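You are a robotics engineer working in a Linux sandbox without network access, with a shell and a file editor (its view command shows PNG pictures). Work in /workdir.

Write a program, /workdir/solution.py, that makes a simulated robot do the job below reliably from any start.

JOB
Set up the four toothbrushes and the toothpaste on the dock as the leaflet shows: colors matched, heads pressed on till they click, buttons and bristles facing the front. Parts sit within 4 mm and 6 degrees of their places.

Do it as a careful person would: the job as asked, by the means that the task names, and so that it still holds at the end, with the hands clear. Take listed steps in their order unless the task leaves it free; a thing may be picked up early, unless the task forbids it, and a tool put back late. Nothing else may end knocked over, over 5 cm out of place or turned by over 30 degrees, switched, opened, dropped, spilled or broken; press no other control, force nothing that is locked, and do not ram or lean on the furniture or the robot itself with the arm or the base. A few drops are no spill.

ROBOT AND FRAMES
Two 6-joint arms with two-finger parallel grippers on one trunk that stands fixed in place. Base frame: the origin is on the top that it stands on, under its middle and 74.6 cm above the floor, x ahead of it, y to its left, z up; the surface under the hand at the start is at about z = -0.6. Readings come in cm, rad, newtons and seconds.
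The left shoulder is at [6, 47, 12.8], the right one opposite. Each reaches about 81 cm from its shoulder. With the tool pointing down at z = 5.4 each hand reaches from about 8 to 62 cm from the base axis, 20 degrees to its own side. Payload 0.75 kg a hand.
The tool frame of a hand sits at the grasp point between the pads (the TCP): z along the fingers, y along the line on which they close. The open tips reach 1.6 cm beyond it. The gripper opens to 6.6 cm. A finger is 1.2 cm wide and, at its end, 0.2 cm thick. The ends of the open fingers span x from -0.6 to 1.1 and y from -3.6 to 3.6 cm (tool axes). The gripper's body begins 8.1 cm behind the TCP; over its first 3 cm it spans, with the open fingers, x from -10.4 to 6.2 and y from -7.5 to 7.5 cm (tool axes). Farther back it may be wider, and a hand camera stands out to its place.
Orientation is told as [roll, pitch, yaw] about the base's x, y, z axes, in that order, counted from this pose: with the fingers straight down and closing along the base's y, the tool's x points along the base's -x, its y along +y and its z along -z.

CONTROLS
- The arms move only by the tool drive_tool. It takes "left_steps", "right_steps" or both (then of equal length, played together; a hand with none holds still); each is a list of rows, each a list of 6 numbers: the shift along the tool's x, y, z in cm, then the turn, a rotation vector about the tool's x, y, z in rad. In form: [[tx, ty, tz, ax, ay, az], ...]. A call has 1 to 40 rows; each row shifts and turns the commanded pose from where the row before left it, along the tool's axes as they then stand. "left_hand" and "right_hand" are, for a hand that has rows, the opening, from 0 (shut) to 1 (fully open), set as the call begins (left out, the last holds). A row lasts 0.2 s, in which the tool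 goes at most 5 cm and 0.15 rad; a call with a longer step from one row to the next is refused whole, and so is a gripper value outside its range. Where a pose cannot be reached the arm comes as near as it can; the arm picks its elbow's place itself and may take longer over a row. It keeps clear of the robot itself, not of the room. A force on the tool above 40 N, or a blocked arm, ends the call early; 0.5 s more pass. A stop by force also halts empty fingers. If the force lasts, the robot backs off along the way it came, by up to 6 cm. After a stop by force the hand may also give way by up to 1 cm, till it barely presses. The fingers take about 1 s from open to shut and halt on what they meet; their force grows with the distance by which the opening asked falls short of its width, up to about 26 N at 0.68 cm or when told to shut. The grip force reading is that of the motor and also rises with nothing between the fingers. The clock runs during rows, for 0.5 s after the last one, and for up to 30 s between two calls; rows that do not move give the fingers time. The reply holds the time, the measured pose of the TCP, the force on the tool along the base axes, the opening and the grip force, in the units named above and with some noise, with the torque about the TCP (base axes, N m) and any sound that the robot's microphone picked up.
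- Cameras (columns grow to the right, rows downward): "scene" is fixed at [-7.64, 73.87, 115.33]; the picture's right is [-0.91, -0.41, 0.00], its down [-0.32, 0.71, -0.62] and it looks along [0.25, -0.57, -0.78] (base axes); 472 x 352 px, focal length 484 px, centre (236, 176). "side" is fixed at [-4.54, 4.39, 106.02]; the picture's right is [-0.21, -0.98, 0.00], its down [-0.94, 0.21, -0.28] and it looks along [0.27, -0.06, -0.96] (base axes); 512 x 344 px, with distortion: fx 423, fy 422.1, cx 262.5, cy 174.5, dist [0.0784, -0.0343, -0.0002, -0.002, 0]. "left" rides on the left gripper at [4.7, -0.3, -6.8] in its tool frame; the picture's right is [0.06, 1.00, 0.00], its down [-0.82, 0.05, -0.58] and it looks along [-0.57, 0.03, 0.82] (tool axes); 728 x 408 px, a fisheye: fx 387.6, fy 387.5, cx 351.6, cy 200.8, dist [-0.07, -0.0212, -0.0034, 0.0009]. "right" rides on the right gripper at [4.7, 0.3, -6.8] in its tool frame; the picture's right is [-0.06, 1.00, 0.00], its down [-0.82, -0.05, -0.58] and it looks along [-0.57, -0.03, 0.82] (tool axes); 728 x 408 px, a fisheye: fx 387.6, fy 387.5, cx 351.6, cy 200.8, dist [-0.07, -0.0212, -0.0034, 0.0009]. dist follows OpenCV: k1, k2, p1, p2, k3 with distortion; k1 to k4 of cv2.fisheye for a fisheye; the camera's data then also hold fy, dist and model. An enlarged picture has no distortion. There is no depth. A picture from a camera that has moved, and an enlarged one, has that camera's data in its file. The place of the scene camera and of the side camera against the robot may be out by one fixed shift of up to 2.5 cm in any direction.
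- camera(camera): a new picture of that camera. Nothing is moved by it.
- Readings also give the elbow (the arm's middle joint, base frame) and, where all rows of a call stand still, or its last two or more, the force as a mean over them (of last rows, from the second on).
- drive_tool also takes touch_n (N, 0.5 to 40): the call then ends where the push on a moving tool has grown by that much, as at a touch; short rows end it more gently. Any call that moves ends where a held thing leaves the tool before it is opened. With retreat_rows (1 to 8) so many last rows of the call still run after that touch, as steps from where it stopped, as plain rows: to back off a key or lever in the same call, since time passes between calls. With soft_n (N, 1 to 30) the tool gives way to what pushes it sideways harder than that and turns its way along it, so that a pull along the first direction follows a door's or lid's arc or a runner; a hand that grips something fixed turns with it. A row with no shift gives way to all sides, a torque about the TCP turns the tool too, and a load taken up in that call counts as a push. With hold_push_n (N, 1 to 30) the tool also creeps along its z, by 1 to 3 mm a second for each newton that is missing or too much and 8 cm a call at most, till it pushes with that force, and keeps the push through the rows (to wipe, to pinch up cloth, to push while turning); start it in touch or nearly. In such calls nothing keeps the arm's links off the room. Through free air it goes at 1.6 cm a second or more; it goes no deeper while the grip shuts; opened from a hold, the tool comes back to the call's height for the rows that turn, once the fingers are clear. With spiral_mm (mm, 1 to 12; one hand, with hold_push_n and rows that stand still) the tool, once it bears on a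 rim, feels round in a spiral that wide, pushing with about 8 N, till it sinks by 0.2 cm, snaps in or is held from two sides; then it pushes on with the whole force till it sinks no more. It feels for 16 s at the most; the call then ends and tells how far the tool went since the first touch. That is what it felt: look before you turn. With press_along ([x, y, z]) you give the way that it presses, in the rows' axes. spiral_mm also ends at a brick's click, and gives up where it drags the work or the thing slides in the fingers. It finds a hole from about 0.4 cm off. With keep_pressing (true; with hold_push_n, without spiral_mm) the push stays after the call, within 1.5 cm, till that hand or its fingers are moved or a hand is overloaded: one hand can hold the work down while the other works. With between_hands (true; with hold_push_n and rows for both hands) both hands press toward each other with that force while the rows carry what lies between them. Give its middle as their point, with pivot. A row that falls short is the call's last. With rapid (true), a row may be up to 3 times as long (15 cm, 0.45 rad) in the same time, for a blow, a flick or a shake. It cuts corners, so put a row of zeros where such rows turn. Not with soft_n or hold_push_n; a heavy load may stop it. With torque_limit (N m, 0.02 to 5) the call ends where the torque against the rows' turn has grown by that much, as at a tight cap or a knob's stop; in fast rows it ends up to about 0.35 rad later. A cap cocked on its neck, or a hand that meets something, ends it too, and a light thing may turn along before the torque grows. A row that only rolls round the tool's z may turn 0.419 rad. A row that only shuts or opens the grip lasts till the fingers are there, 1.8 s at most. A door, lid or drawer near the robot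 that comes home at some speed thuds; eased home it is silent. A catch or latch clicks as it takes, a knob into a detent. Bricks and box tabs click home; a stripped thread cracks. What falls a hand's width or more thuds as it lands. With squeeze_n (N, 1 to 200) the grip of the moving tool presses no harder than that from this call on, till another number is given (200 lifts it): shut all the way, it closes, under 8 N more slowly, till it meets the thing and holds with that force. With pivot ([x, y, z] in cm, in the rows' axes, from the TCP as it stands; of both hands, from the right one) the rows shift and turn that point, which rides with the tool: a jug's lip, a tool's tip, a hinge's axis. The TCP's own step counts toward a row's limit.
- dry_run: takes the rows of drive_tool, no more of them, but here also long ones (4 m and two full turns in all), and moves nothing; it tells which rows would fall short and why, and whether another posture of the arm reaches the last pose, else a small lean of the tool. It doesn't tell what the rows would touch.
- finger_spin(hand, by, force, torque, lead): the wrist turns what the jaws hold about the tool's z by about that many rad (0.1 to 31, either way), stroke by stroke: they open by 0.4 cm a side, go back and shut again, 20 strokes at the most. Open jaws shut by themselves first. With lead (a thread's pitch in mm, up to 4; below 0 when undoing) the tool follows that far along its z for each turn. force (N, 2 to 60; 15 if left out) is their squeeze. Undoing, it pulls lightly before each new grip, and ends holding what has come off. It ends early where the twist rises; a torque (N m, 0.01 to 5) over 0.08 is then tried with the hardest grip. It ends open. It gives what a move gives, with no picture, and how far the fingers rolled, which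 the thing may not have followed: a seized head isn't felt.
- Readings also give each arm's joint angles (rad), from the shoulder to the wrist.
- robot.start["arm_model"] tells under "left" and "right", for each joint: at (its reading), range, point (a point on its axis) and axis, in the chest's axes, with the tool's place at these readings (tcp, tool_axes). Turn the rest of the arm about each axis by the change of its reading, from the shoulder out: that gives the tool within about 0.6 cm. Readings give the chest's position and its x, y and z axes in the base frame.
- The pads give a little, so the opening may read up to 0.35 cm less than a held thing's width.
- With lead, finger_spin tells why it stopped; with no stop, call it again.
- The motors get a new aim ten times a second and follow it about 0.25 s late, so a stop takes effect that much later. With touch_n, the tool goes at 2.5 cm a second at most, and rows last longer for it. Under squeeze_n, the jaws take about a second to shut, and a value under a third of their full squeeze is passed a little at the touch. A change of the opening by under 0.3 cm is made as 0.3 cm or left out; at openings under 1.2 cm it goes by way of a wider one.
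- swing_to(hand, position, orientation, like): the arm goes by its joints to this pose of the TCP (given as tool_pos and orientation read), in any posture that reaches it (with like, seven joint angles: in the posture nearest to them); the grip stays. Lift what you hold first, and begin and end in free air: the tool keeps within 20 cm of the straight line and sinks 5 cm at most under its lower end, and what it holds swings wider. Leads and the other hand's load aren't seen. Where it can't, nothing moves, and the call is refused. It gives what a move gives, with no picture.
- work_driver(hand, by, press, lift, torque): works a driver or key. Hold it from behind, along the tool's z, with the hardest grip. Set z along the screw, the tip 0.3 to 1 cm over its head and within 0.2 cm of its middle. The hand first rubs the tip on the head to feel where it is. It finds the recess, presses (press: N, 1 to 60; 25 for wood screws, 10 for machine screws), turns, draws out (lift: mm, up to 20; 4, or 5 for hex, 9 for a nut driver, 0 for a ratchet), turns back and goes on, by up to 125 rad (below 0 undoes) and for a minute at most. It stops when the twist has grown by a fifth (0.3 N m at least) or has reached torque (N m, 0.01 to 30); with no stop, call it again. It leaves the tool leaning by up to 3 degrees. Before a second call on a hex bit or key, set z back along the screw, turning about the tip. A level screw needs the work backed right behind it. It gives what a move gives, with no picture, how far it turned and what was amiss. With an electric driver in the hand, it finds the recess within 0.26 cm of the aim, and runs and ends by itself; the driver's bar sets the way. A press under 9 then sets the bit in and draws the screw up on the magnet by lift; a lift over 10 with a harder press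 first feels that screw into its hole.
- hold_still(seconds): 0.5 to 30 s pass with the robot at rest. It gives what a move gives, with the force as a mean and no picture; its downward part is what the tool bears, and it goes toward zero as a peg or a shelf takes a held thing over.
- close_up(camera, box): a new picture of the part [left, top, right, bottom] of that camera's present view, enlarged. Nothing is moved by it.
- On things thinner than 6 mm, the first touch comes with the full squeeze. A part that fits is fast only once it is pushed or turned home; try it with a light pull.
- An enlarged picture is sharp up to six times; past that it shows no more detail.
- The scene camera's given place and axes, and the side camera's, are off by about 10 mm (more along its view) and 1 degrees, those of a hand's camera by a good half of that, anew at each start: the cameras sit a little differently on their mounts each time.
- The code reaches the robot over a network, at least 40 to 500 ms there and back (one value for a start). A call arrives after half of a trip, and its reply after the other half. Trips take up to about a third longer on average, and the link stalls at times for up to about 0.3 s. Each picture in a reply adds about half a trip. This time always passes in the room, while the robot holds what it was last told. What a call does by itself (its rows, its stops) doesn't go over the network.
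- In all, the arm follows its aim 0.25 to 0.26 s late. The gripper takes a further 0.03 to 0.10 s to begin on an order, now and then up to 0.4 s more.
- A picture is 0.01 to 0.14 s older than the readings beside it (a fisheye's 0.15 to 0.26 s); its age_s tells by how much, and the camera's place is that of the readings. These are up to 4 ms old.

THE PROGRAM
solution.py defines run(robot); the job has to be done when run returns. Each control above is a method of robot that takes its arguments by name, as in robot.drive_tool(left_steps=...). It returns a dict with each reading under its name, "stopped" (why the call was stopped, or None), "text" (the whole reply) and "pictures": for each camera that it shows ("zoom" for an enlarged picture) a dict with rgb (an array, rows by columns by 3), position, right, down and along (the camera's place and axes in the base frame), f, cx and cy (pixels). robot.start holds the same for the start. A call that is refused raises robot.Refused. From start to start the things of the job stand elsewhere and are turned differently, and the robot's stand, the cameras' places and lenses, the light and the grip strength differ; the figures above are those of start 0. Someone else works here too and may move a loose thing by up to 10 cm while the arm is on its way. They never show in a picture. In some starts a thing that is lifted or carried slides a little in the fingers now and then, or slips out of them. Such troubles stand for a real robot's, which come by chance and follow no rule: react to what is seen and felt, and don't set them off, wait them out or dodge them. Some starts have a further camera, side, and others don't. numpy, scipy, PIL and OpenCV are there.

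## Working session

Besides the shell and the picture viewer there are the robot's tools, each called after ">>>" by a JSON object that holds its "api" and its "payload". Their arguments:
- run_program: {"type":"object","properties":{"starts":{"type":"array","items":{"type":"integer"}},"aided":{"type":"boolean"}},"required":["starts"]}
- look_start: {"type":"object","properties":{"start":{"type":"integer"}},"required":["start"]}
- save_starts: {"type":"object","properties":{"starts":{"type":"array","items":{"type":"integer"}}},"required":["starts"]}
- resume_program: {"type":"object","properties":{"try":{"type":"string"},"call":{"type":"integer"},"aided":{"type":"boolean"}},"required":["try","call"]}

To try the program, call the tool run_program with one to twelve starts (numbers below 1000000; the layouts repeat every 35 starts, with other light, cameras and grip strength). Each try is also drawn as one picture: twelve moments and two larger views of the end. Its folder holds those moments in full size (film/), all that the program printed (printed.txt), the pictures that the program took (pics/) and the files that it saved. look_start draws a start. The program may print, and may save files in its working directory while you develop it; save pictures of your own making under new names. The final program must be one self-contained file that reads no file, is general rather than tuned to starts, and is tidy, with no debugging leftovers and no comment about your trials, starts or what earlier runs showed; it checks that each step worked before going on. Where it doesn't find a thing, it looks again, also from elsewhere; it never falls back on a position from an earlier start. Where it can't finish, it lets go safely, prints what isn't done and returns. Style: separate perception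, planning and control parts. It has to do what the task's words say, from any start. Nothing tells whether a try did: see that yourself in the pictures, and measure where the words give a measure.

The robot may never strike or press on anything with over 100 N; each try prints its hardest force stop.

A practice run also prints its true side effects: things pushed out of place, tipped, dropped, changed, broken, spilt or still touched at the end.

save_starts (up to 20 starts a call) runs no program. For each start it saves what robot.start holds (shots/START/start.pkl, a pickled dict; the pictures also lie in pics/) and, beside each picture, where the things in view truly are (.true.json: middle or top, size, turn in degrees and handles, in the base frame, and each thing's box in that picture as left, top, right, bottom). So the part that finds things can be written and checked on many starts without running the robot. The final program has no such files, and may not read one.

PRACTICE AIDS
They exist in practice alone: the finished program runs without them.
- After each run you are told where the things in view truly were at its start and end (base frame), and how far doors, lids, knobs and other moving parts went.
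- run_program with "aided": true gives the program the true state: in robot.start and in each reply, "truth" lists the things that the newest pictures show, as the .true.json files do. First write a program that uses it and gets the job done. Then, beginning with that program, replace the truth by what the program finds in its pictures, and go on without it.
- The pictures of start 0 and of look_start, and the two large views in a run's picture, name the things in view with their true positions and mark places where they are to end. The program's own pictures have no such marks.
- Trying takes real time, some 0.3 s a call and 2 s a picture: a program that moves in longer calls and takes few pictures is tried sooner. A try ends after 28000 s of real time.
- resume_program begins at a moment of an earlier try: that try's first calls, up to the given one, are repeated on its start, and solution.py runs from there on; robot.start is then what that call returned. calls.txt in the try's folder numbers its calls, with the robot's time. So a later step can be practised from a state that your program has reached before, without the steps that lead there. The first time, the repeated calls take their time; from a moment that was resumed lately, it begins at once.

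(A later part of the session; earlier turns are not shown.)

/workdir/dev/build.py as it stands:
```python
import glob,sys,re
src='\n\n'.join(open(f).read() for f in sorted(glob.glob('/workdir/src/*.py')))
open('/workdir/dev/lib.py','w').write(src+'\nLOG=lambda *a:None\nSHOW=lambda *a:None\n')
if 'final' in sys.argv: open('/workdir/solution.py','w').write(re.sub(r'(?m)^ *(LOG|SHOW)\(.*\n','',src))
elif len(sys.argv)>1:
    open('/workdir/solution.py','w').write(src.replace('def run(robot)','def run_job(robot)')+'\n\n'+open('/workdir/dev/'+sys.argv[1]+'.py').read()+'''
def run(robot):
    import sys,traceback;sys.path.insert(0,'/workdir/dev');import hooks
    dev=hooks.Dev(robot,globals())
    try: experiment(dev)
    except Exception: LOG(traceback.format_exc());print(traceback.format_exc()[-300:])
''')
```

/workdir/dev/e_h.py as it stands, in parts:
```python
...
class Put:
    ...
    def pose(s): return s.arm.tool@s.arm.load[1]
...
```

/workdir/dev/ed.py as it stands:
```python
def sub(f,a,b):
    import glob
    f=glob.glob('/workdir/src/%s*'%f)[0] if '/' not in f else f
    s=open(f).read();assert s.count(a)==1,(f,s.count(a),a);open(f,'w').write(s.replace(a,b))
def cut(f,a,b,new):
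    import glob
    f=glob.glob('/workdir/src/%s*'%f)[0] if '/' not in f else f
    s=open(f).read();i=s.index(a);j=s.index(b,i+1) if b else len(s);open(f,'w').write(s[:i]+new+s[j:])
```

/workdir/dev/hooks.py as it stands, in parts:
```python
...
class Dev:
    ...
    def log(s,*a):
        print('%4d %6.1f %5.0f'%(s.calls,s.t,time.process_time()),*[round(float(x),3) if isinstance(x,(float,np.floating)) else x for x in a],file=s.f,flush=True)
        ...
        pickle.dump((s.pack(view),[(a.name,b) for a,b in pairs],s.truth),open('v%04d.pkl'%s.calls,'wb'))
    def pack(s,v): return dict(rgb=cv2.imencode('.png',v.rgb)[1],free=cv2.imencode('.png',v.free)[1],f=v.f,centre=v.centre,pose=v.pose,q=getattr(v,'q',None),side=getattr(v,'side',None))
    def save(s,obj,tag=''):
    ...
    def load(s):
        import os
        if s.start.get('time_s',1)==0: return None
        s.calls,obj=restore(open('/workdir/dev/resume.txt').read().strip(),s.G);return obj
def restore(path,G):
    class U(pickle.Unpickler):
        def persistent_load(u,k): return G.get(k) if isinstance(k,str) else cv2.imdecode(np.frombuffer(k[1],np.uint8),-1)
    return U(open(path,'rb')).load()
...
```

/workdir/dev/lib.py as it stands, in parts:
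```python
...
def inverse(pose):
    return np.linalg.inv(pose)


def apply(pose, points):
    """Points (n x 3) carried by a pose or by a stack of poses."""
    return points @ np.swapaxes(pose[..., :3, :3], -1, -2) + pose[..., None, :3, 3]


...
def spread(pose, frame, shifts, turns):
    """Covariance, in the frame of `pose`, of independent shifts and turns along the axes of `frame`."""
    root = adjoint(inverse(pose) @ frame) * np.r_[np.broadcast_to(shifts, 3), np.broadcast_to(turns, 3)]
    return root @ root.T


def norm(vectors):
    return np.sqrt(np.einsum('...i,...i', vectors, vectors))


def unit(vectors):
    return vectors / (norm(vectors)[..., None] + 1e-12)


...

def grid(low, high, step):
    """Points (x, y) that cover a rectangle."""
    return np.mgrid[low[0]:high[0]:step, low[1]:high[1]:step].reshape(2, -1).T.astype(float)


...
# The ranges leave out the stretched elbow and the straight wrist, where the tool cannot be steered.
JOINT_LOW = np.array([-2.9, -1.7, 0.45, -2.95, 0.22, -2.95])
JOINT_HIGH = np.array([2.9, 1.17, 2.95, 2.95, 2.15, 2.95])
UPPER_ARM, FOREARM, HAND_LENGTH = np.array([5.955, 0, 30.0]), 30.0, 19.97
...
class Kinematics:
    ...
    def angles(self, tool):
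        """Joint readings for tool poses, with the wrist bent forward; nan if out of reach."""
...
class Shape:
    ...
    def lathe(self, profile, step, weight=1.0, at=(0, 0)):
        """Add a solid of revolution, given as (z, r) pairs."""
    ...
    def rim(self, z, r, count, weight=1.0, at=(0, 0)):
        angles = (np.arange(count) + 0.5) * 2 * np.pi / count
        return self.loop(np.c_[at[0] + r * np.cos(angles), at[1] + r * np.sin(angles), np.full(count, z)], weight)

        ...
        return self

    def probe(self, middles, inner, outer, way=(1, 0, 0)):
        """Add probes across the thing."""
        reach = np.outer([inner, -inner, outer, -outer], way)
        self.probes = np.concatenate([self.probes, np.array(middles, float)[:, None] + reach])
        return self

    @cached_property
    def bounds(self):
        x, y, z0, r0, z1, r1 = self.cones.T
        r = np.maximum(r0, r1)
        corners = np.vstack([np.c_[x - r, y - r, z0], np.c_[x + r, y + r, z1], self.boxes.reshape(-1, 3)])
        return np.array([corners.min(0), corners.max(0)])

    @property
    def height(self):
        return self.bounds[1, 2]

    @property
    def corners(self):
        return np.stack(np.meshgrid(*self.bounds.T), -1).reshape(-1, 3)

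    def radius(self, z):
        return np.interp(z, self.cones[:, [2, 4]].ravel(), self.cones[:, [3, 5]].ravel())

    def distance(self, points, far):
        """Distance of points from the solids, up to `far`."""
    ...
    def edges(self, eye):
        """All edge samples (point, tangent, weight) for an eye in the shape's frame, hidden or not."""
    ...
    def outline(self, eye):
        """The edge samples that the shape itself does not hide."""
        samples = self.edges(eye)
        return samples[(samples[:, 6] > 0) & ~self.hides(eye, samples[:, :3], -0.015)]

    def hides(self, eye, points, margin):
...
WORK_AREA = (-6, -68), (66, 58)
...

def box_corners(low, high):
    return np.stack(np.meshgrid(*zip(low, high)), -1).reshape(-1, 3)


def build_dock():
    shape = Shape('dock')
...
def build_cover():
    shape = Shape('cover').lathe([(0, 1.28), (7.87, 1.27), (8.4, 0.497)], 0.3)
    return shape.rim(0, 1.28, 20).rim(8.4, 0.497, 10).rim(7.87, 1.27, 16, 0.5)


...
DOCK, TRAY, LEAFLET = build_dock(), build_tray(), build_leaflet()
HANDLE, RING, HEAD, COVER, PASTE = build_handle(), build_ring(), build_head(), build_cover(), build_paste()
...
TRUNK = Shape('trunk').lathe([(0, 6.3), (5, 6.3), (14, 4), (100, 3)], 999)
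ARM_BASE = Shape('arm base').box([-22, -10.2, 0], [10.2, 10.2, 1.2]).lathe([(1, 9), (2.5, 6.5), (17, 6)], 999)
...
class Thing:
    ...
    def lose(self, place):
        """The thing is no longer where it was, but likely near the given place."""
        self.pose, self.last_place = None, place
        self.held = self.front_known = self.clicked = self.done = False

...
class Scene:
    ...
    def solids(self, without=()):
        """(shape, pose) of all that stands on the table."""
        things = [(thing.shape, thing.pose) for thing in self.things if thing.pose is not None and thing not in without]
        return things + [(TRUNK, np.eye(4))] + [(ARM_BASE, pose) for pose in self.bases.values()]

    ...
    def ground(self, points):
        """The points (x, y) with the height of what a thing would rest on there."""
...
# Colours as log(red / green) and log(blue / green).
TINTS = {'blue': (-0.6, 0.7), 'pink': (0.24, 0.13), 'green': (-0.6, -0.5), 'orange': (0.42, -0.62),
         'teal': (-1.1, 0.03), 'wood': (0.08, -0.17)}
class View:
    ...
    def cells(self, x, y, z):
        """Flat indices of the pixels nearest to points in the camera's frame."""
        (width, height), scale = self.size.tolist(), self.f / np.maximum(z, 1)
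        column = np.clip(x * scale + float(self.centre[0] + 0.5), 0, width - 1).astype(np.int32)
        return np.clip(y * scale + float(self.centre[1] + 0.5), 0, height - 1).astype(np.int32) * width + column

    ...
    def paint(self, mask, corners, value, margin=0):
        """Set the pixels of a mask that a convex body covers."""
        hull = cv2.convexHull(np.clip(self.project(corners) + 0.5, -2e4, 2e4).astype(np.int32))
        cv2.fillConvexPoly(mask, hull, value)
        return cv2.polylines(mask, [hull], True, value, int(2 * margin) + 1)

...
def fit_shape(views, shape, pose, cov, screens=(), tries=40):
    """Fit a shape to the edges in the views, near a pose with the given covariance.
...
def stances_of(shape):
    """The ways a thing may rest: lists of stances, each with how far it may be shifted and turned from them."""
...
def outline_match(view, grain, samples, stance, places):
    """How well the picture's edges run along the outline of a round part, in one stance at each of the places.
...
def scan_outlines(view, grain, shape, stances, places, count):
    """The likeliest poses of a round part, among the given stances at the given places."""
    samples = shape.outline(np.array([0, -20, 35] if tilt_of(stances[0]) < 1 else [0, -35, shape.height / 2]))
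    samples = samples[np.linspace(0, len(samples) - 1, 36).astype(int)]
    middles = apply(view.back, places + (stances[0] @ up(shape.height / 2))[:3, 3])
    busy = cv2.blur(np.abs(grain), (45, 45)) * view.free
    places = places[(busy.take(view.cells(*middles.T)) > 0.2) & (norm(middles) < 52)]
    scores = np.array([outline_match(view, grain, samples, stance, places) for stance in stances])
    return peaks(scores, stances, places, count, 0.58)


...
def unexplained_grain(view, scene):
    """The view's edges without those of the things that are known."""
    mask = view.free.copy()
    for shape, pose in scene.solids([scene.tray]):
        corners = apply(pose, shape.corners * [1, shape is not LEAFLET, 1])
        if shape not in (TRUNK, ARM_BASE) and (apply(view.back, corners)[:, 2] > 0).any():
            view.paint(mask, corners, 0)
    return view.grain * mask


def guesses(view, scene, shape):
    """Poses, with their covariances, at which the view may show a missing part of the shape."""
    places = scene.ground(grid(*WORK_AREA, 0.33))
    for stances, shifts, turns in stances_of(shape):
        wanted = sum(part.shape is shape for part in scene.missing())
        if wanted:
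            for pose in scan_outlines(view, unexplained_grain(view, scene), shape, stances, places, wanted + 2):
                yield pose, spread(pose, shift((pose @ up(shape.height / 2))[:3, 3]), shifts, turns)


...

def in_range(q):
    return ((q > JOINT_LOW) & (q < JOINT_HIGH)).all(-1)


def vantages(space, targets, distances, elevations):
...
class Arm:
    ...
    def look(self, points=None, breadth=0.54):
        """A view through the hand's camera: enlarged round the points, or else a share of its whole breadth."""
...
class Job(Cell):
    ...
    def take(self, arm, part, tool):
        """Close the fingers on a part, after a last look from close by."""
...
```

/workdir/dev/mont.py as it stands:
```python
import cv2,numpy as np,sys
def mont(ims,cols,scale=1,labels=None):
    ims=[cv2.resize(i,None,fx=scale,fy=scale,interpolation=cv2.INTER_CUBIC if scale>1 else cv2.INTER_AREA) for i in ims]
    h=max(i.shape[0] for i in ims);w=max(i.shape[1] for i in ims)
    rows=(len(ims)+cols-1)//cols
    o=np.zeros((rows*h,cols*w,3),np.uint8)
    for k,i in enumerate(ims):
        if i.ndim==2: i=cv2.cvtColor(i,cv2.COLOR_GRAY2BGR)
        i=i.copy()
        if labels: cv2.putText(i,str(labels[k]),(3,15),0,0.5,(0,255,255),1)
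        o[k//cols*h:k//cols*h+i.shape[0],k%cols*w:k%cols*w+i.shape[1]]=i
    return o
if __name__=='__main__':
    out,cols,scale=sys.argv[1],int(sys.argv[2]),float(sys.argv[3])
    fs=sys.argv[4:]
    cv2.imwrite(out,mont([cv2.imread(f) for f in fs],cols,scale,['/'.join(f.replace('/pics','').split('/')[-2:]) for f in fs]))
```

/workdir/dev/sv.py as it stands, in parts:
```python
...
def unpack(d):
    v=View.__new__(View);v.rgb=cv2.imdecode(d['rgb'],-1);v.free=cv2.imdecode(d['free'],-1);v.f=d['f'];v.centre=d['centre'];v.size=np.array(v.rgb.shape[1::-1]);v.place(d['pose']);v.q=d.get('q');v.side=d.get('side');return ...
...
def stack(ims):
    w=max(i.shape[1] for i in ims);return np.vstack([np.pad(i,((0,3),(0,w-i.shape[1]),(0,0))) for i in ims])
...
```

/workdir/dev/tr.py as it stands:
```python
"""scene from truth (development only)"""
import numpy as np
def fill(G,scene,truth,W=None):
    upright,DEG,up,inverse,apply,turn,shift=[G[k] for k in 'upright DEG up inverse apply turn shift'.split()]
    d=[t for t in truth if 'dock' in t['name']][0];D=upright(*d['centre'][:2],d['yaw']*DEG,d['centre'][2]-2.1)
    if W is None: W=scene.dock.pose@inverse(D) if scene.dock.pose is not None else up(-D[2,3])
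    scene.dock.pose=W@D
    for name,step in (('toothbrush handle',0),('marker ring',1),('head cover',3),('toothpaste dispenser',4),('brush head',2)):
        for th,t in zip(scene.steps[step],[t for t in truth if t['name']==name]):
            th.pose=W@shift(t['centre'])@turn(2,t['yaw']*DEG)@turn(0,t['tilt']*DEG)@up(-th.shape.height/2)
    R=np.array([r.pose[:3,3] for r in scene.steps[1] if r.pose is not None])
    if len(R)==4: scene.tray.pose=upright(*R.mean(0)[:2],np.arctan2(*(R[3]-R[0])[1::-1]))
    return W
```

View /workdir/runs/022_start5/film.png

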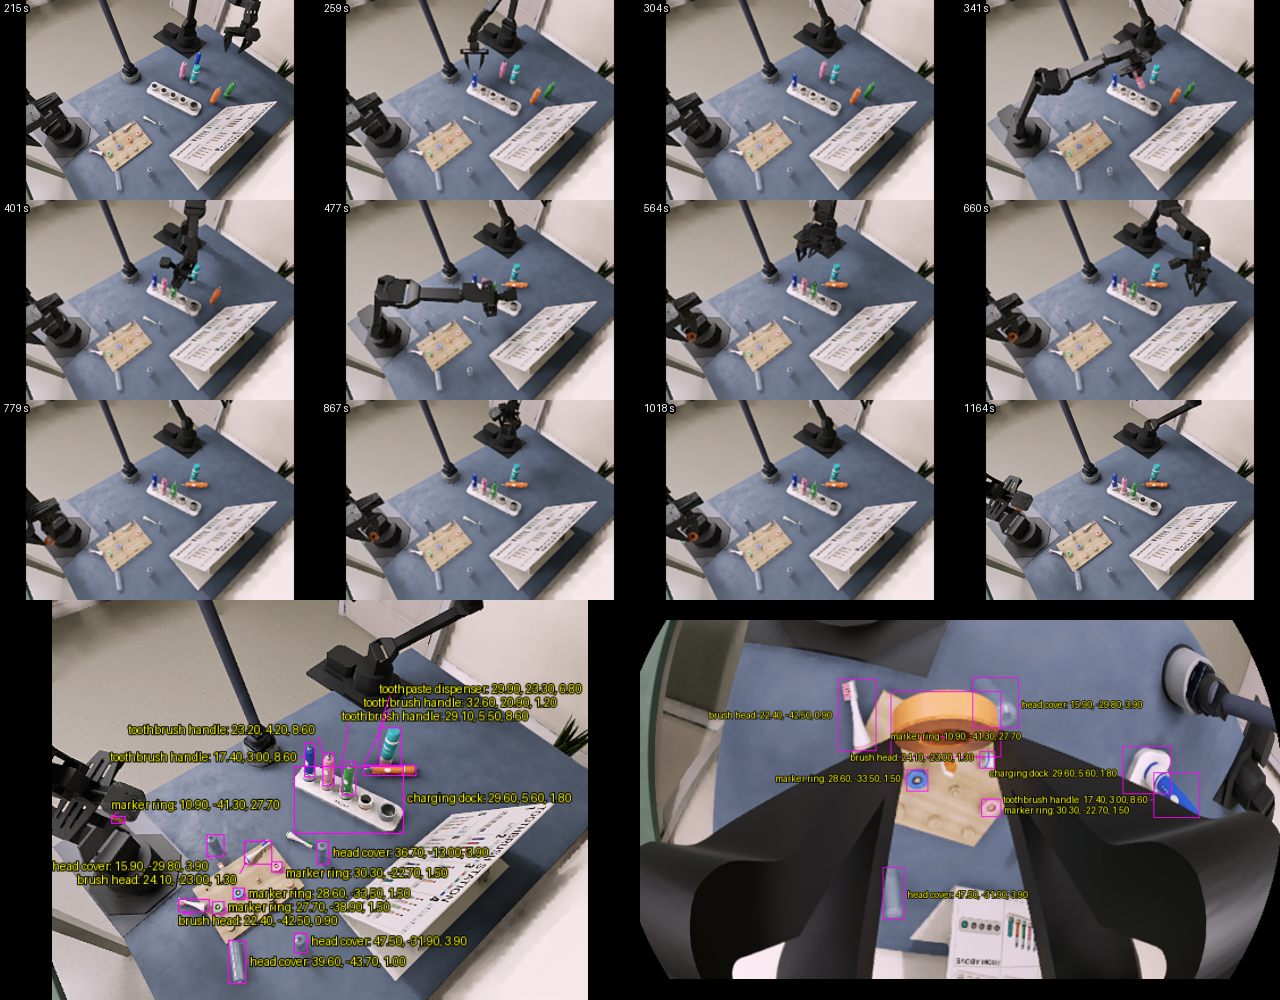

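```bash
cd /workdir && grep "guess" runs/022_start5/log.txt | head; ls runs/022_start5/*.jpg | head -30 | tr '\n' ' '; python3 dev/mont.py view/a.png 4 0.45 $(ls runs/022_start5/v*search.jpg | head -8)
```

```text
runs/022_start5/v0262_refit.jpg runs/022_start5/v0263_refit.jpg runs/022_start5/v0266_refit.jpg runs/022_start5/v0271_hold.jpg runs/022_start5/v0273_refit.jpg runs/022_start5/v0275_refit.jpg runs/022_start5/v0279_refit.jpg runs/022_start5/v0282_refit.jpg runs/022_start5/v0285_search.jpg runs/022_start5/v0287_search.jpg runs/022_start5/v0289_search.jpg runs/022_start5/v0291_search.jpg runs/022_start5/v0293_search.jpg runs/022_start5/v0295_search.jpg runs/022_start5/v0297_search.jpg runs/022_start5/v0299_search.jpg runs/022_start5/v0301_search.jpg runs/022_start5/v0303_search.jpg runs/022_start5/v0305_search.jpg runs/022_start5/v0307_search.jpg runs/022_start5/v0309_search.jpg runs/022_start5/v0312_search.jpg runs/022_start5/v0315_search.jpg runs/022_start5/v0317_search.jpg runs/022_start5/v0319_search.jpg runs/022_start5/v0321_search.jpg runs/022_start5/v0324_search.jpg runs/022_start5/v0327_search.jpg runs/022_start5/v0329_search.jpg runs/022_start5/v0333_search.jpg 
```

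View /workdir/view/a.png

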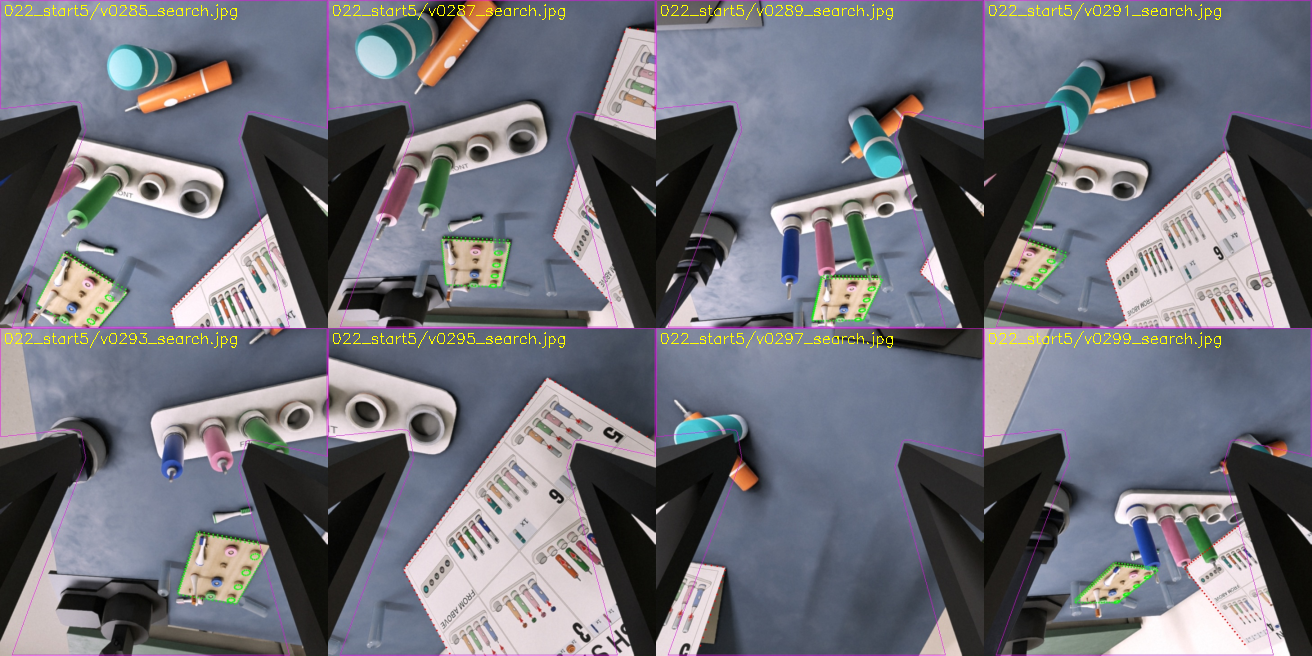

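```bash
cd /workdir && cat > dev/cp.py <<'EOF'
"""load a checkpoint and views of a run offline"""
from sv import *
import hooks
def cp(path):
    G=vars(lib);G['DEV']=None
    return hooks.restore('/workdir/runs/'+path,G)[1]
def vw(run,n,white=np.array([200.,200,200])):
    d,pairs,truth=pickle.load(open('/workdir/runs/%s/v%04d.pkl'%(run,n),'rb'));v=unpack(d);v.white=d.get('white',white);v.pairs=pairs;v.truth=truth;return v
EOF
cat > dev/t.py <<'EOF'
from cp import *
c=cp('021_start5/cp0259.pkl');sc=c.scene
h=sc.steps[0][3];h.lose(h.middle)
for n in (285,287,289):
    v=vw('022_start5',n)
    places=sc.ground(grid(*WORK_AREA,.33))
    st=stances_of(HANDLE)[1][0]
    places=places[norm(places-[32.6,20.9,0])<2.5]
    samples = HANDLE.outline(np.array([0, -35, 7.5]));samples = samples[np.linspace(0, len(samples) - 1, 36).astype(int)]
    for g in (v.grain,unexplained_grain(v,sc)):
        s=np.array([outline_match(v,g,samples,x,places) for x in st]);i=np.unravel_index(s.argmax(),s.shape)
        busy=cv2.blur(np.abs(g),(45,45))*v.free
        print(n,s.max(),places[i[1]],busy.take(v.cells(*apply(v.back,places[i[1]][None]+[0,0,1.4]).T)))
EOF
python3 dev/t.py
```

```text
285 0.59745854 [32.28 20.44  0.  ] [0.969]
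285 0.46855652 [32.28 20.44  0.  ] [0.643]
287 0.63945705 [32.28 20.44  0.  ] [0.967]
287 0.45058453 [32.61 20.11  0.  ] [0.784]
289 0.37948817 [34.26 19.12  0.  ] [0.958]
289 0.44818503 [32.94 20.11  0.  ] [0.008]
```

```bash
cd /workdir && R=runs/020_start28; python3 dev/mont.py view/a.png 4 0.45 $R/v0055* $R/v0056*.jpg $R/v0058*.jpg $R/v0060*.jpg $R/v0067*.jpg $R/v0091*.jpg $R/v0104*.jpg $R/v0057*.jpg 2>&1 | tail -1;  python3 dev/mont.py view/a.png 4 0.45 $R/v0055*.jpg $R/v0056*.jpg $R/v0058*.jpg $R/v0060*.jpg $R/v0067*.jpg $R/v0091*.jpg $R/v0104*.jpg $R/v0057*.jpg
```

```text
(no output)
```

View /workdir/view/a.png

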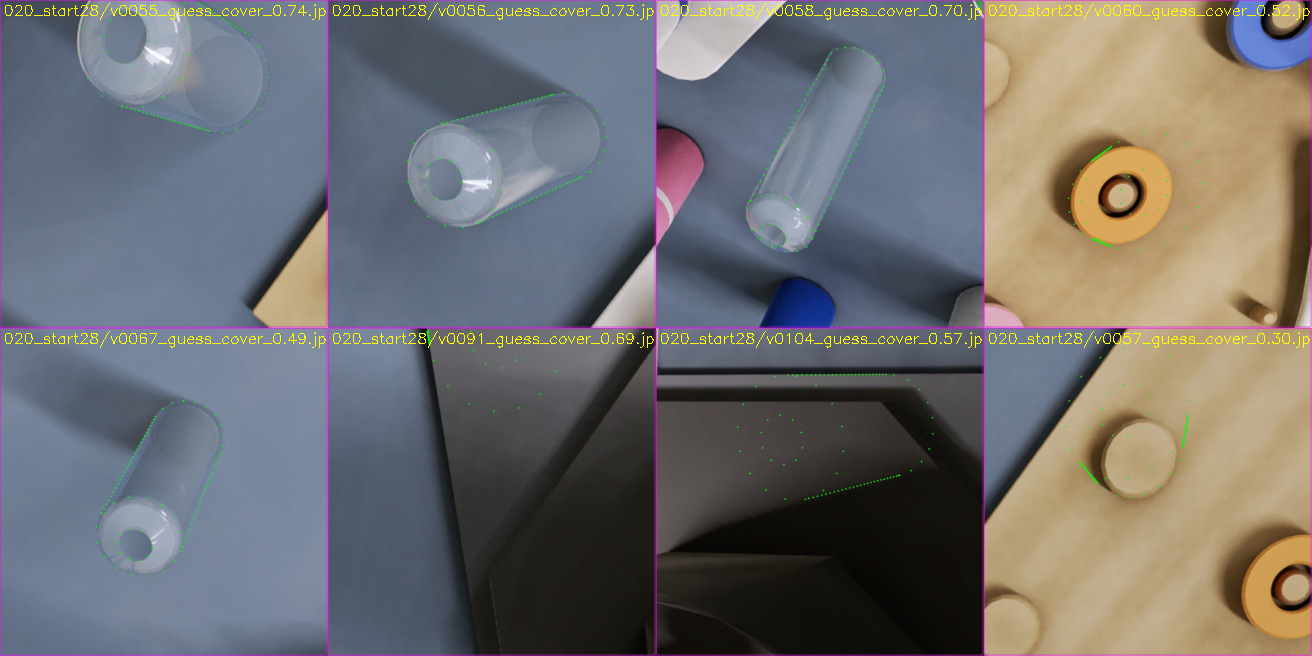

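```bash
cd /workdir && grep -v "colour\| cal " runs/020_start28/log.txt | grep -v "None" | cut -c1-130; echo; grep -v "colour\| cal " runs/020_start31/log.txt | grep -v "head.*None" | cut -c1-130 | head -60
```

```text
  25   57.5     4 fingers 0.953 [-0.031  0.022 -0.016  0.004  0.014 -0.   ]
  44  100.2     8 fingers 0.972 [ 0.018  0.087 -0.09   0.001  0.009 -0.01 ]
  44  100.2     8 state [-0.001  0.    -0.008 -0.03   0.001  0.04  -0.176  0.244 -0.002 -0.002  0.007 -0.001  0.573  0.319 -0.348 
  0.007 -0.004  0.154 -0.129  0.202  0.005 -0.009 -0.001 33.983  1.128 -1.776] cost 24.551
  44  100.2    11 large white leaflet 0.902 0.979
  44  100.2    12 large wood tray 0.784 0.992
  47  107.5    13   guess ring False 0.884 0.787 1.0 orange [ 26.621 -25.394   1.652]
  48  107.5    13   guess ring False 0.882 0.735 0.965 pink [ 27.704 -19.986   1.609]
  52  107.5    15   guess head True 0.879 0.937 1.0 green [24.836  5.184  0.922]
  55  107.5    15   guess cover False 0.789 0.742 0.862 clear [ 39.732 -23.728   0.031]
  56  107.5    15   guess cover False 0.735 0.726 1.0 clear [ 39.854 -14.23    0.182]
  58  107.5    15   guess cover False 0.729 0.697 1.0 clear [27.558 13.06  -0.235]
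  70  129.4    19   guess toothpaste False 0.93 0.906 1.0 teal [17.005 20.398  0.111]
  71  129.4    19   guess handle False 0.892 0.906 1.0 orange [45.323 14.617 -0.028]
  72  129.4    19   guess handle False 0.815 0.886 1.0 blue [23.944 26.661  0.007]
  73  129.4    19   guess handle False 0.844 0.845 0.957 pink [32.539 22.942 -0.044]
  77  139.3    22   guess ring False 0.823 0.821 0.928 clear [ 25.498 -30.688   1.471]
  85  148.0    25   guess ring False 0.816 0.789 1.0 green [ 24.624 -36.095   1.606]
  87  148.0    25   guess head False 0.758 0.817 1.0 pink [ 19.211 -34.928   0.883]
  97  164.4    27   guess handle False 0.849 0.889 1.0 green [53.858 32.84   0.008]
 104  171.6    30   guess cover False 0.725 0.571 0.862 clear [ 9.986 56.543  0.018]
 108  181.0    30   guess ring False 0.89 0.778 1.0 clear [ 25.541 -30.67    1.501]
 109  181.0    30   guess head False 0.985 0.971 0.822 orange [ 20.104 -29.557   0.854]
 187  352.8    51   guess ring False 0.833 0.734 1.0 blue [ 25.688 -30.758   1.5  ]
 243  494.2    64   guess head True 0.912 0.897 1.0 blue [ 21.9   -28.923   2.214]
 243  494.2    64 FOUND blue handle [23.9 26.6  7.5] 0 | T [ 0.06 -0.08 -0.01] tilt 0 dyaw -129.7
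 243  494.2    64 FOUND pink handle [32.5 23.   7.5] 0 | T [-0.08 -0.2   0.04] tilt 0 dyaw -113.7
 243  494.2    64 FOUND green handle [53.9 32.9  7.5] 0 | T [-0.1   0.   -0.01] tilt 0 dyaw -123.7
 243  494.2    64 FOUND orange handle [45.3 14.6  7.5] 0 | T [-0.17 -0.15  0.03] tilt 0 dyaw -78.7
 243  494.2    64 FOUND blue ring [ 25.7 -30.8   1.9] 0 | T [-0.32  0.09 -0.15] tilt 0
 243  494.2    64 FOUND pink ring [ 27.7 -20.    2. ] 1 | T [-0.19  0.1  -0.26] tilt 0
 243  494.2    64 FOUND green ring [ 24.6 -36.1   2. ] 1 | T [-0.42  0.05 -0.26] tilt 0
 243  494.2    64 FOUND orange ring [ 26.6 -25.4   2. ] 1 | T [-0.18  0.11 -0.3 ] tilt 0
 243  494.2    64 FOUND blue head [ 20.4 -25.4   1.8] 96 | T [-0.21  0.14 -0.34] tilt 94
 243  494.2    64 FOUND pink head [ 19.2 -34.9   4.7] 0 | T [-0.4  -0.06 -0.08] tilt 0 dyaw -101.7
 243  494.2    64 FOUND green head [23.4  1.7  0.8] 92 
 243  494.2    64 FOUND orange head [ 20.1 -29.5   4.7] 0 
 243  494.2    64 FOUND clear cover [ 39.7 -23.7   4.2] 0 | T [-0.24 -0.03 -0.03] tilt 0
 243  494.2    64 FOUND clear cover [ 39.9 -14.2   4.4] 0 | T [-0.18  0.06 -0.18] tilt 0
 243  494.2    64 FOUND clear cover [27.6 13.   4. ] 0 | T [-0.04 -0.43  0.24] tilt 0
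 243  494.2    64 FOUND clear cover [10.  56.6  4.2] 0 
 243  494.2    64 FOUND teal toothpaste [17.  20.4  7.2] 0 | T [ 0.02  0.14 -0.11] tilt 0
 243  494.2    64 CHECKPOINT setup

  25   53.3     4 fingers 0.891 [-0.036  0.079 -0.053  0.004  0.023 -0.003]
  44  100.2     8 fingers 0.939 [ 0.12  -0.013 -0.102 -0.003  0.012  0.002]
  44  100.2     8 state [-0.001  0.003  0.001 -0.02  -0.033 -0.062  0.16  -0.068  0.061 -0.003  0.002 -0.001  0.107  0.141  1.292 
  0.013  0.005 -0.274  0.31  -0.192  0.002 -0.006 -0.005 34.431 15.3   -1.376] cost 32.883
  44  100.2    10 large white leaflet 0.9 0.958
  44  100.2    11 large wood tray 0.818 1.0
  48  112.9    12   guess handle False 0.843 0.844 0.76 blue [18.443 26.649  0.123]
  49  112.9    13   guess ring False 0.417 0.288 1.0 None [37.59  -7.635  1.4  ]
  51  112.9    14   guess head True 0.836 0.8 1.0 green [ 24.852 -12.519   0.97 ]
  55  112.9    14   guess cover False 0.676 0.654 1.0 clear [26.396  0.464 -0.133]
  56  112.9    14   guess cover False 0.436 0.446 0.823 None [18.829 27.457 -0.033]
  61  123.3    17   guess cover True 0.459 0.361 1.0 None [6.478 5.229 2.235]
  62  123.3    17   guess cover True 0.409 0.282 0.837 None [ 6.089 -1.092  0.572]
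  65  130.3    18   guess toothpaste True 0.447 0.268 1.0 None [41.735 27.918  0.395]
  66  130.3    18   guess handle False 0.878 0.867 1.0 orange [41.458 27.314 -0.048]
  69  130.3    19   guess cover False 0.447 0.169 1.0 None [29.496 39.255  0.039]
  70  130.3    20   guess cover True 0.42 0.149 1.0 None [43.937 29.915  1.213]
  74  142.5    20   guess toothpaste False 0.556 0.433 0.948 None [ -1.993 -38.452   0.041]
  75  142.5    22   guess ring False 0.51 0.192 0.966 None [ 25.165 -14.546   0.525]
  76  142.5    22   guess head False 0.709 0.878 0.817 pink [ 35.69  -29.419   0.816]
  77  142.5    22   guess head False 0.913 0.902 0.841 orange [ 33.269 -24.401   0.832]
  79  142.5    23   guess head True 0.918 0.912 1.0 blue [ 24.566 -14.75    1.738]
  80  142.5    24   guess cover False 0.732 0.685 0.859 clear [ -0.718 -37.946  -0.019]
  81  142.5    24   guess cover False 0.427 0.3 0.91 None [  4.02  -35.89   -0.027]
  85  157.6    25   guess toothpaste False 0.875 0.916 1.0 teal [10.253 13.585  0.196]
  89  166.0    27   guess ring False 0.815 0.751 1.0 blue [ 37.918 -21.832   1.506]
  90  166.0    27   guess ring False 0.867 0.72 1.0 green [ 40.337 -26.766   1.376]
  91  166.0    27   guess ring False 0.578 0.241 1.0 None [ 45.159 -24.644   1.617]
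  92  166.0    27   guess ring False 0.549 0.22 1.0 None [ 42.432 -19.64    1.462]
  93  166.0    28   guess cover True 0.489 0.418 0.904 None [ 39.14  -54.68    1.545]
  94  166.0    28   guess cover True 0.59 0.529 0.794 None [ 39.273 -14.198   3.289]
  95  166.0    28   guess cover True 0.484 0.423 0.941 None [ 44.897 -24.248   2.257]
  99  178.7    28   guess handle False 0.836 0.862 1.0 pink [25.666 35.13  -0.027]
 100  178.7    28   guess handle False 0.756 0.817 1.0 green [31.262 46.065 -0.111]
 101  178.7    29   guess cover True 0.559 0.342 0.784 None [38.088 30.271  0.937]
 105  188.6    29   guess ring False 0.462 0.188 1.0 None [ 36.754 -55.389   0.023]
 109  196.4    30   guess ring False 0.57 0.351 1.0 None [53.179 -5.049  0.264]
 110  196.4    30   guess ring False 0.557 0.328 1.0 None [44.831  4.18   0.92 ]
 111  196.4    30   guess cover False 0.598 0.696 1.0 clear [44.019  8.015  0.027]
 112  196.4    30   guess cover False 0.556 0.663 1.0 clear [49.04  -5.686 -0.283]
 112  196.4    36 FOUND blue handle [18.5 26.7  7.6] 0 | T [ 0.09  0.07 -0.12] tilt 0 dyaw -81.8
 112  196.4    36 FOUND pink handle [25.7 35.1  7.5] 0 | T [0.29 0.19 0.03] tilt 0 dyaw -104.8
 112  196.4    36 FOUND green handle [31.3 46.1  7.4] 0 | T [0.25 0.09 0.11] tilt 0 dyaw -108.8
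 112  196.4    36 FOUND orange handle [41.5 27.3  7.5] 1 | T [ 0.07 -0.04  0.05] tilt 0 dyaw -88.8
 112  196.4    36 FOUND blue ring [ 37.9 -21.8   1.9] 0 | T [-0.33 -0.22 -0.16] tilt 0
 112  196.4    36 FOUND pink ring
 112  196.4    36 FOUND green ring [ 40.3 -26.8   1.7] 1 | T [-0.41 -0.21 -0.03] tilt 0
 112  196.4    36 FOUND orange ring
 112  196.4    36 FOUND blue head [ 28.1 -13.3   1.6] 92 | T [-0.34  0.15 -0.21] tilt 90
 112  196.4    36 FOUND pink head [ 35.7 -29.4   4.6] 0 | T [-0.7   0.08 -0.02] tilt 0 dyaw -64.8
 112  196.4    36 FOUND green head [24.7 -8.7  1. ] 90 
 112  196.4    36 FOUND orange head [ 33.3 -24.4   4.6] 0 
 112  196.4    36 FOUND clear cover [26.4  0.5  4.1] 1 | T [-0.12  0.33  0.13] tilt 0
 112  196.4    36 FOUND clear cover [ -0.8 -38.    4.2] 1 
 112  196.4    36 FOUND clear cover [44.1  8.   4.2] 1 | T [-0.04 -0.16 -0.03] tilt 0
 112  196.4    36 FOUND clear cover [49.1 -5.6  3.9] 1 | T [-0.14  0.24  0.28] tilt 0
 112  196.4    36 FOUND teal toothpaste [10.3 13.6  7.3] 0 | T [-0.1   0.07 -0.2 ] tilt 0
 112  196.4    36 Traceback (most recent call last):
  File "solution.py", line 1813, in run
    try: experiment(dev)
```

```bash
cd /workdir && grep -B1 "guess ring.*clear" runs/020_start28/log.txt | cut -c1-120; grep -h -B1 "guess .* \(blue\|pink\|green\|orange\|teal\|clear\)" runs/020_start*/log.txt | grep -v "^--" | paste - - | awk '{gsub(/\[|\]/," "); print $19,$24,$5,$6}' | head -0
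cat > dev/t.py <<'EOF'
from cp import *
import re
rows=[]
for run in ('020_start5','020_start28','020_start31'):
    L=open('/workdir/runs/%s/log.txt'%run).read().split('\n')
    for a,b in zip(L,L[1:]):
        if 'colour' in a: 
            t=[float(x) for x in re.findall(r'-?\d+\.\d*',a.split('colour')[1])];w=b.split();rows.append((w[9],w[4],t[0],t[1],round(np.degrees(np.arctan2(t[1],t[0]))),round(np.hypot(*t[:2]),2)))
for r in sorted(rows): print(*r,end=' | ')
EOF
python3 dev/t.py
```

```text
  77  139.3    22    colour [-0.125  0.449] [0.333 0.    0.    0.    0.   ]
  77  139.3    22   guess ring False 0.823 0.821 0.928 clear [ 25.498 -30.688   1.471]
--
 108  181.0    30    colour [-0.109  0.451] [0.31 0.   0.   0.   0.  ]
 108  181.0    30   guess ring False 0.89 0.778 1.0 clear [ 25.541 -30.67    1.501]
blue handle -0.719 0.871 130 1.13 | blue handle -0.691 0.752 133 1.02 | blue handle -0.423 0.731 120 0.84 | blue head -0.472 0.748 122 0.88 | blue head -0.45 0.672 124 0.81 | blue head -0.374 0.716 118 0.81 | blue ring -0.258 0.509 117 0.57 | blue ring -0.251 0.466 118 0.53 | blue ring -0.214 0.583 110 0.62 | clear cover -0.19 0.154 141 0.24 | clear cover -0.188 0.138 144 0.23 | clear cover -0.184 0.149 141 0.24 | clear cover -0.155 0.131 140 0.2 | clear cover -0.147 0.125 140 0.19 | clear cover -0.134 0.121 138 0.18 | clear cover -0.13 0.115 139 0.17 | clear cover -0.124 0.105 140 0.16 | clear cover -0.117 0.102 139 0.16 | clear cover -0.085 0.075 139 0.11 | clear cover -0.06 0.102 120 0.12 | clear cover 0.023 -0.072 -72 0.08 | clear ring -0.125 0.449 106 0.47 | clear ring -0.109 0.451 104 0.46 | green handle -1.168 -0.884 -143 1.46 | green handle -1.019 -0.628 -148 1.2 | green handle -0.875 -0.697 -141 1.12 | green head -0.825 -0.674 -141 1.07 | green head -0.762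 -0.551 -144 0.94 | green head -0.469 -0.389 -140 0.61 | green ring -0.539 -0.548 -135 0.77 | green ring -0.525 -0.57 -133 0.77 | green ring -0.418 -0.548 -127 0.69 | orange handle 0.58 -0.967 -59 1.13 | orange handle 0.628 -0.619 -45 0.88 | orange handle 0.702 -0.974 -54 1.2 | orange head 0.411 -0.626 -57 0.75 | orange head 0.518 -0.569 -48 0.77 | orange head 0.602 -0.657 -48 0.89 | orange ring 0.405 -0.788 -63 0.89 | orange ring 0.407 -0.602 -56 0.73 | pink handle 0.277 0.185 34 0.33 | pink handle 0.433 0.217 27 0.48 | pink handle 0.559 0.157 16 0.58 | pink head 0.241 0.109 24 0.26 | pink head 0.511 0.144 16 0.53 | pink head 0.549 -0.002 0 0.55 | pink ring 0.322 -0.023 -4 0.32 | pink ring 0.33 0.115 19 0.35 | teal toothpaste -1.351 0.109 175 1.36 | teal toothpaste -1.239 0.063 177 1.24 | teal toothpaste -1.234 0.036 178 1.23 | 
```

```bash
cd /workdir && sed -n '302,306p;534,542p' runs/022_start5/calls.txt; ls runs/022_start5 | grep -v "^v" ; ls runs/022_start5/pics | tail -4; cat > dev/t.py <<'EOF'
from cp import *
c=cp('021_start5/cp0259.pkl');sc=c.scene
import glob
for f in sorted(glob.glob('/workdir/runs/022_start5/v*_search.jpg')):
    n=int(f.split('/v')[1][:4])
    if 300<n<308 or n>525 or 480<n<492:
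        v=vw('022_start5',n)
        print(n,[(s,a.true.angles(v.pose@inverse(a.true.mount))) for s,a in c.arms.items()][0],v.eye)
for n in (97,102,107,108):
  try:
    v=vw('020_start31',n);print(n,[(s,a.true.angles(v.pose@inverse(a.true.mount))) for s,a in c.arms.items()],v.eye)
  except Exception as e: pass
EOF
python3 dev/t.py; ls runs/020_start31/*search*
```

```text
302 568.0 s drive_tool
303 568.2 s close_up
304 572.1 s drive_tool
305 572.3 s close_up
306 579.1 s drive_tool
534 1152.9 s drive_tool
535 1153.1 s close_up
536 1158.0 s drive_tool
537 1158.2 s close_up
538 1160.3 s drive_tool
539 1163.1 s drive_tool
540 1163.3 s close_up
calls.txt
film
film.png
log.txt
pics
printed.txt
solution.py
593_zoom.json
593_zoom.png
596_zoom.json
596_zoom.png
301 ('left', array([-1.13 ,  0.104,  1.384, -0.205,  1.444, -0.995])) [16.991  8.265 32.764]
303 ('left', array([-2.085, -0.478,  1.944,  0.044,  1.854, -1.668])) [-6.712 31.647 32.693]
305 ('left', array([-2.16 ,  0.269,  1.057,  0.121,  1.89 , -1.321])) [-19.011  14.414  34.713]
307 ('left', array([-0.55 ,  0.446,  0.997, -0.146,  1.661,  0.706])) [44.723 23.634 27.86 ]
483 ('left', array([-1.651,    nan,    nan,    nan,    nan,    nan])) [  0.846 -70.555  32.92 ]
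487 ('left', array([-0.331,  0.308,  1.27 , -0.356,  1.455,  0.518])) [45.014 29.978 26.349]
489 ('left', array([-0.72 ,  0.089,  1.463, -0.292,  1.824, -0.175])) [26.697 22.703 32.156]
491 ('left', array([-0.679,  0.312,  1.22 , -0.415,  1.758, -0.205])) [32.285 17.695 30.237]
527 ('left', array([-0.379,  0.524,  0.951, -0.107,  1.217,  2.065])) [60.366 27.776 27.272]
529 ('left', array([ 0.555,  0.471,  1.117, -0.237,  1.736,  2.112])) [47.087 72.492 22.681]
532 ('left', array([-1.302,    nan,    nan,    nan,    nan,    nan])) [ 27.65  -31.297  30.39 ]
535 ('left', array([-1.318, -0.075,  1.598, -0.255,  1.455,  0.369])) [11.779 15.667 31.581]
537 ('left', array([-2.074, -1.032,  2.012, -0.184,  1.888, -2.135])) [-2.506 43.087 39.266]
540 ('left', array([-1.504,    nan,    nan,    nan,    nan,    nan])) [  7.385 -43.904  35.853]
108 [('left', array([-0.644,  0.416,  0.802,  0.169,  1.965,  0.506])), ('right', array([1.041,   nan,   nan,   nan,   nan,   nan]))] [40.931 24.914 35.909]
runs/020_start31/v0047_search.jpg
runs/020_start31/v0058_search.jpg
runs/020_start31/v0064_search.jpg
runs/020_start31/v0073_search.jpg
runs/020_start31/v0084_search.jpg
runs/020_start31/v0088_search.jpg
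runs/020_start31/v0098_search.jpg
runs/020_start31/v0104_search.jpg
runs/020_start31/v0108_search.jpg
```

```bash
cd /workdir && cat > dev/t.py <<'EOF'
from ed import sub,cut
# hull
sub('10','''    def radius(self, z):''','''    @cached_property
    def hull(self):
        """Points whose convex hull covers the solids."""
        x, y, z, r = np.vstack([self.cones[:, :4], self.cones[:, [0, 1, 4, 5]]]).T[..., None]
        angles = np.arange(12) * np.pi / 6
        rims = np.stack(np.broadcast_arrays(x + r * np.cos(angles), y + r * np.sin(angles), z), -1)
        return np.vstack([rims.reshape(-1, 3)] + [box_corners(*box) for box in self.boxes])

    def radius(self, z):''')
sub('10','''        return np.stack(np.meshgrid(*self.bounds.T), -1).reshape(-1, 3)''','''        return box_corners(*self.bounds)''')
sub('15','''def box_corners(low, high):
    return np.stack(np.meshgrid(*zip(low, high)), -1).reshape(-1, 3)


''','')
sub('00','''def grid(low, high, step):''','''def box_corners(low, high):
    return np.stack(np.meshgrid(*zip(low, high)), -1).reshape(-1, 3)


def grid(low, high, step):''')
sub('37','''        corners = apply(pose, shape.corners * [1, shape is not LEAFLET, 1])
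        if shape not in (TRUNK, ARM_BASE) and (apply(view.back, corners)[:, 2] > 0).any():
            view.paint(mask, corners, 0)''','''        corners = apply(pose, shape.hull * [1, shape is not LEAFLET, 1])
        if shape not in (TRUNK, ARM_BASE) and (apply(view.back, corners)[:, 2] > 0).any():
            view.paint(mask, corners, 0, 3)''')
sub('37','''    places = scene.ground(grid(*WORK_AREA, 0.33))
''','''    places = scene.ground(grid(*WORK_AREA, 0.33))
    for solid, pose in scene.solids(scene.things):
        places = places[solid.distance(apply(inverse(pose), places), 1) > 0.5]
''')
sub('10','''        samples = self.edges(eye)
        return samples''','''        samples = self.edges(eye)
        samples[:, 6] *= norm(np.cross(unit(samples[:, :3] - eye), samples[:, 3:6]))
        return samples''')
sub('10','"""The edge samples that the shape itself does not hide."""','"""The edge samples that the shape itself does not hide, weighted by how long they look."""')
sub('15','''lathe([(0, 1.28), (7.87, 1.27), (8.4, 0.497)], 0.3)
    return shape.rim(0, 1.28, 20).rim(8.4, 0.497, 10).rim(7.87, 1.27, 16, 0.5)''','''lathe([(0, 1.28), (7.87, 1.27), (8.4, 0.497)], 0.35)
    return shape.rim(0, 1.28, 24).rim(8.4, 0.497, 16).rim(7.87, 1.27, 24)''')
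sub('20',"""{'blue': (-0.6, 0.7), 'pink': (0.24, 0.13), 'green': (-0.6, -0.5), 'orange': (0.42, -0.62),""","""{'blue': (-0.4, 0.7), 'pink': (0.26, 0.08), 'green': (-0.56, -0.5), 'orange': (0.44, -0.6),""")
sub('35','count, 0.58)','count, 0.45)')
sub('50','''def in_range(q):
    return ((q > JOINT_LOW) & (q < JOINT_HIGH)).all(-1)''','''def in_range(q):
    """Whether the joints are within their ranges, with the wrist well ahead of the arm's own axis."""
    reach = UPPER_ARM[0] * np.cos(q[..., 1]) + UPPER_ARM[2] * np.sin(q[..., 1]) + FOREARM * np.sin(q[..., 1] + q[..., 2])
    return ((q > JOINT_LOW) & (q < JOINT_HIGH)).all(-1) & (reach > 7)''')
sub('05','np.array([-2.9, -1.7,','np.array([-2.0, -1.7,');sub('05','np.array([2.9, 1.17','np.array([2.0, 1.17')
sub('/workdir/dev/hooks.py',"side=getattr(v,'side',None))","side=getattr(v,'side',None),white=v.white)")
EOF
PYTHONPATH=dev python3 dev/t.py && python3 dev/build.py && cat > dev/t.py <<'EOF'
from cp import *
# rescoring all zoomed guesses
S={s.name:s for s in (HANDLE,RING,HEAD,COVER,PASTE)}
res={}
for run,c in (('020_start5','cp0117'),('020_start28','cp0243'),('020_start31',None)):
    L={int(l.split()[0]):l.split() for l in open('/workdir/runs/%s/log.txt'%run) if ' guess ' in l}
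    for n,w in L.items():
        v=vw(run,n);name,pose=v.pairs[0];sh=S[name]
        f=fit_shape([v],sh,pose,spread(pose,pose,.1,.02))
        res.setdefault(name,[]).append((round(f.score,2),float(w[7]),run[9:],n,round(f.shown,1)))
for k,r in res.items(): print(k,[(float(a),b,c,d) for a,b,c,d,e in sorted(r) if a>.36 and e>.6])
EOF
python3 dev/t.py
```

```text
handle [(0.83, 0.845, '28', 73), (0.84, 0.817, '31', 100), (0.86, 0.862, '5', 97), (0.86, 0.88, '5', 48), (0.87, 0.862, '31', 99), (0.87, 0.867, '31', 66), (0.88, 0.844, '31', 48), (0.89, 0.886, '28', 72), (0.89, 0.889, '28', 97), (0.89, 0.899, '5', 117), (0.9, 0.906, '28', 71), (0.92, 0.915, '5', 60)]
head [(0.4, 0.365, '31', 67), (0.43, 0.417, '31', 54), (0.82, 0.692, '5', 113), (0.82, 0.8, '31', 51), (0.86, 0.817, '28', 87), (0.86, 0.878, '31', 76), (0.87, 0.876, '5', 77), (0.88, 0.902, '31', 77), (0.89, 0.884, '5', 75), (0.9, 0.897, '28', 243), (0.9, 0.971, '28', 109), (0.92, 0.875, '5', 52), (0.92, 0.912, '31', 79), (0.96, 0.937, '28', 52)]
cover [(0.37, 0.48, '5', 56), (0.42, 0.418, '31', 93), (0.44, 0.529, '31', 94), (0.54, 0.486, '28', 67), (0.55, 0.621, '5', 80), (0.57, 0.617, '5', 85), (0.58, 0.643, '5', 90), (0.59, 0.742, '28', 55), (0.61, 0.654, '31', 55), (0.61, 0.663, '31', 112), (0.63, 0.726, '28', 56), (0.64, 0.696, '31', 111), (0.64, 0.697, '28', 58), (0.65, 0.69, '5', 55)]
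toothpaste [(0.89, 0.884, '5', 59), (0.91, 0.906, '28', 70), (0.92, 0.916, '31', 85)]
ring [(0.71, 0.704, '5', 73), (0.73, 0.735, '28', 48), (0.74, 0.73, '5', 74), (0.75, 0.72, '31', 90), (0.75, 0.726, '5', 72), (0.75, 0.734, '28', 187), (0.76, 0.751, '31', 89), (0.76, 0.765, '5', 71), (0.78, 0.787, '28', 47), (0.79, 0.778, '28', 108), (0.8, 0.789, '28', 85), (0.83, 0.821, '28', 77)]
```

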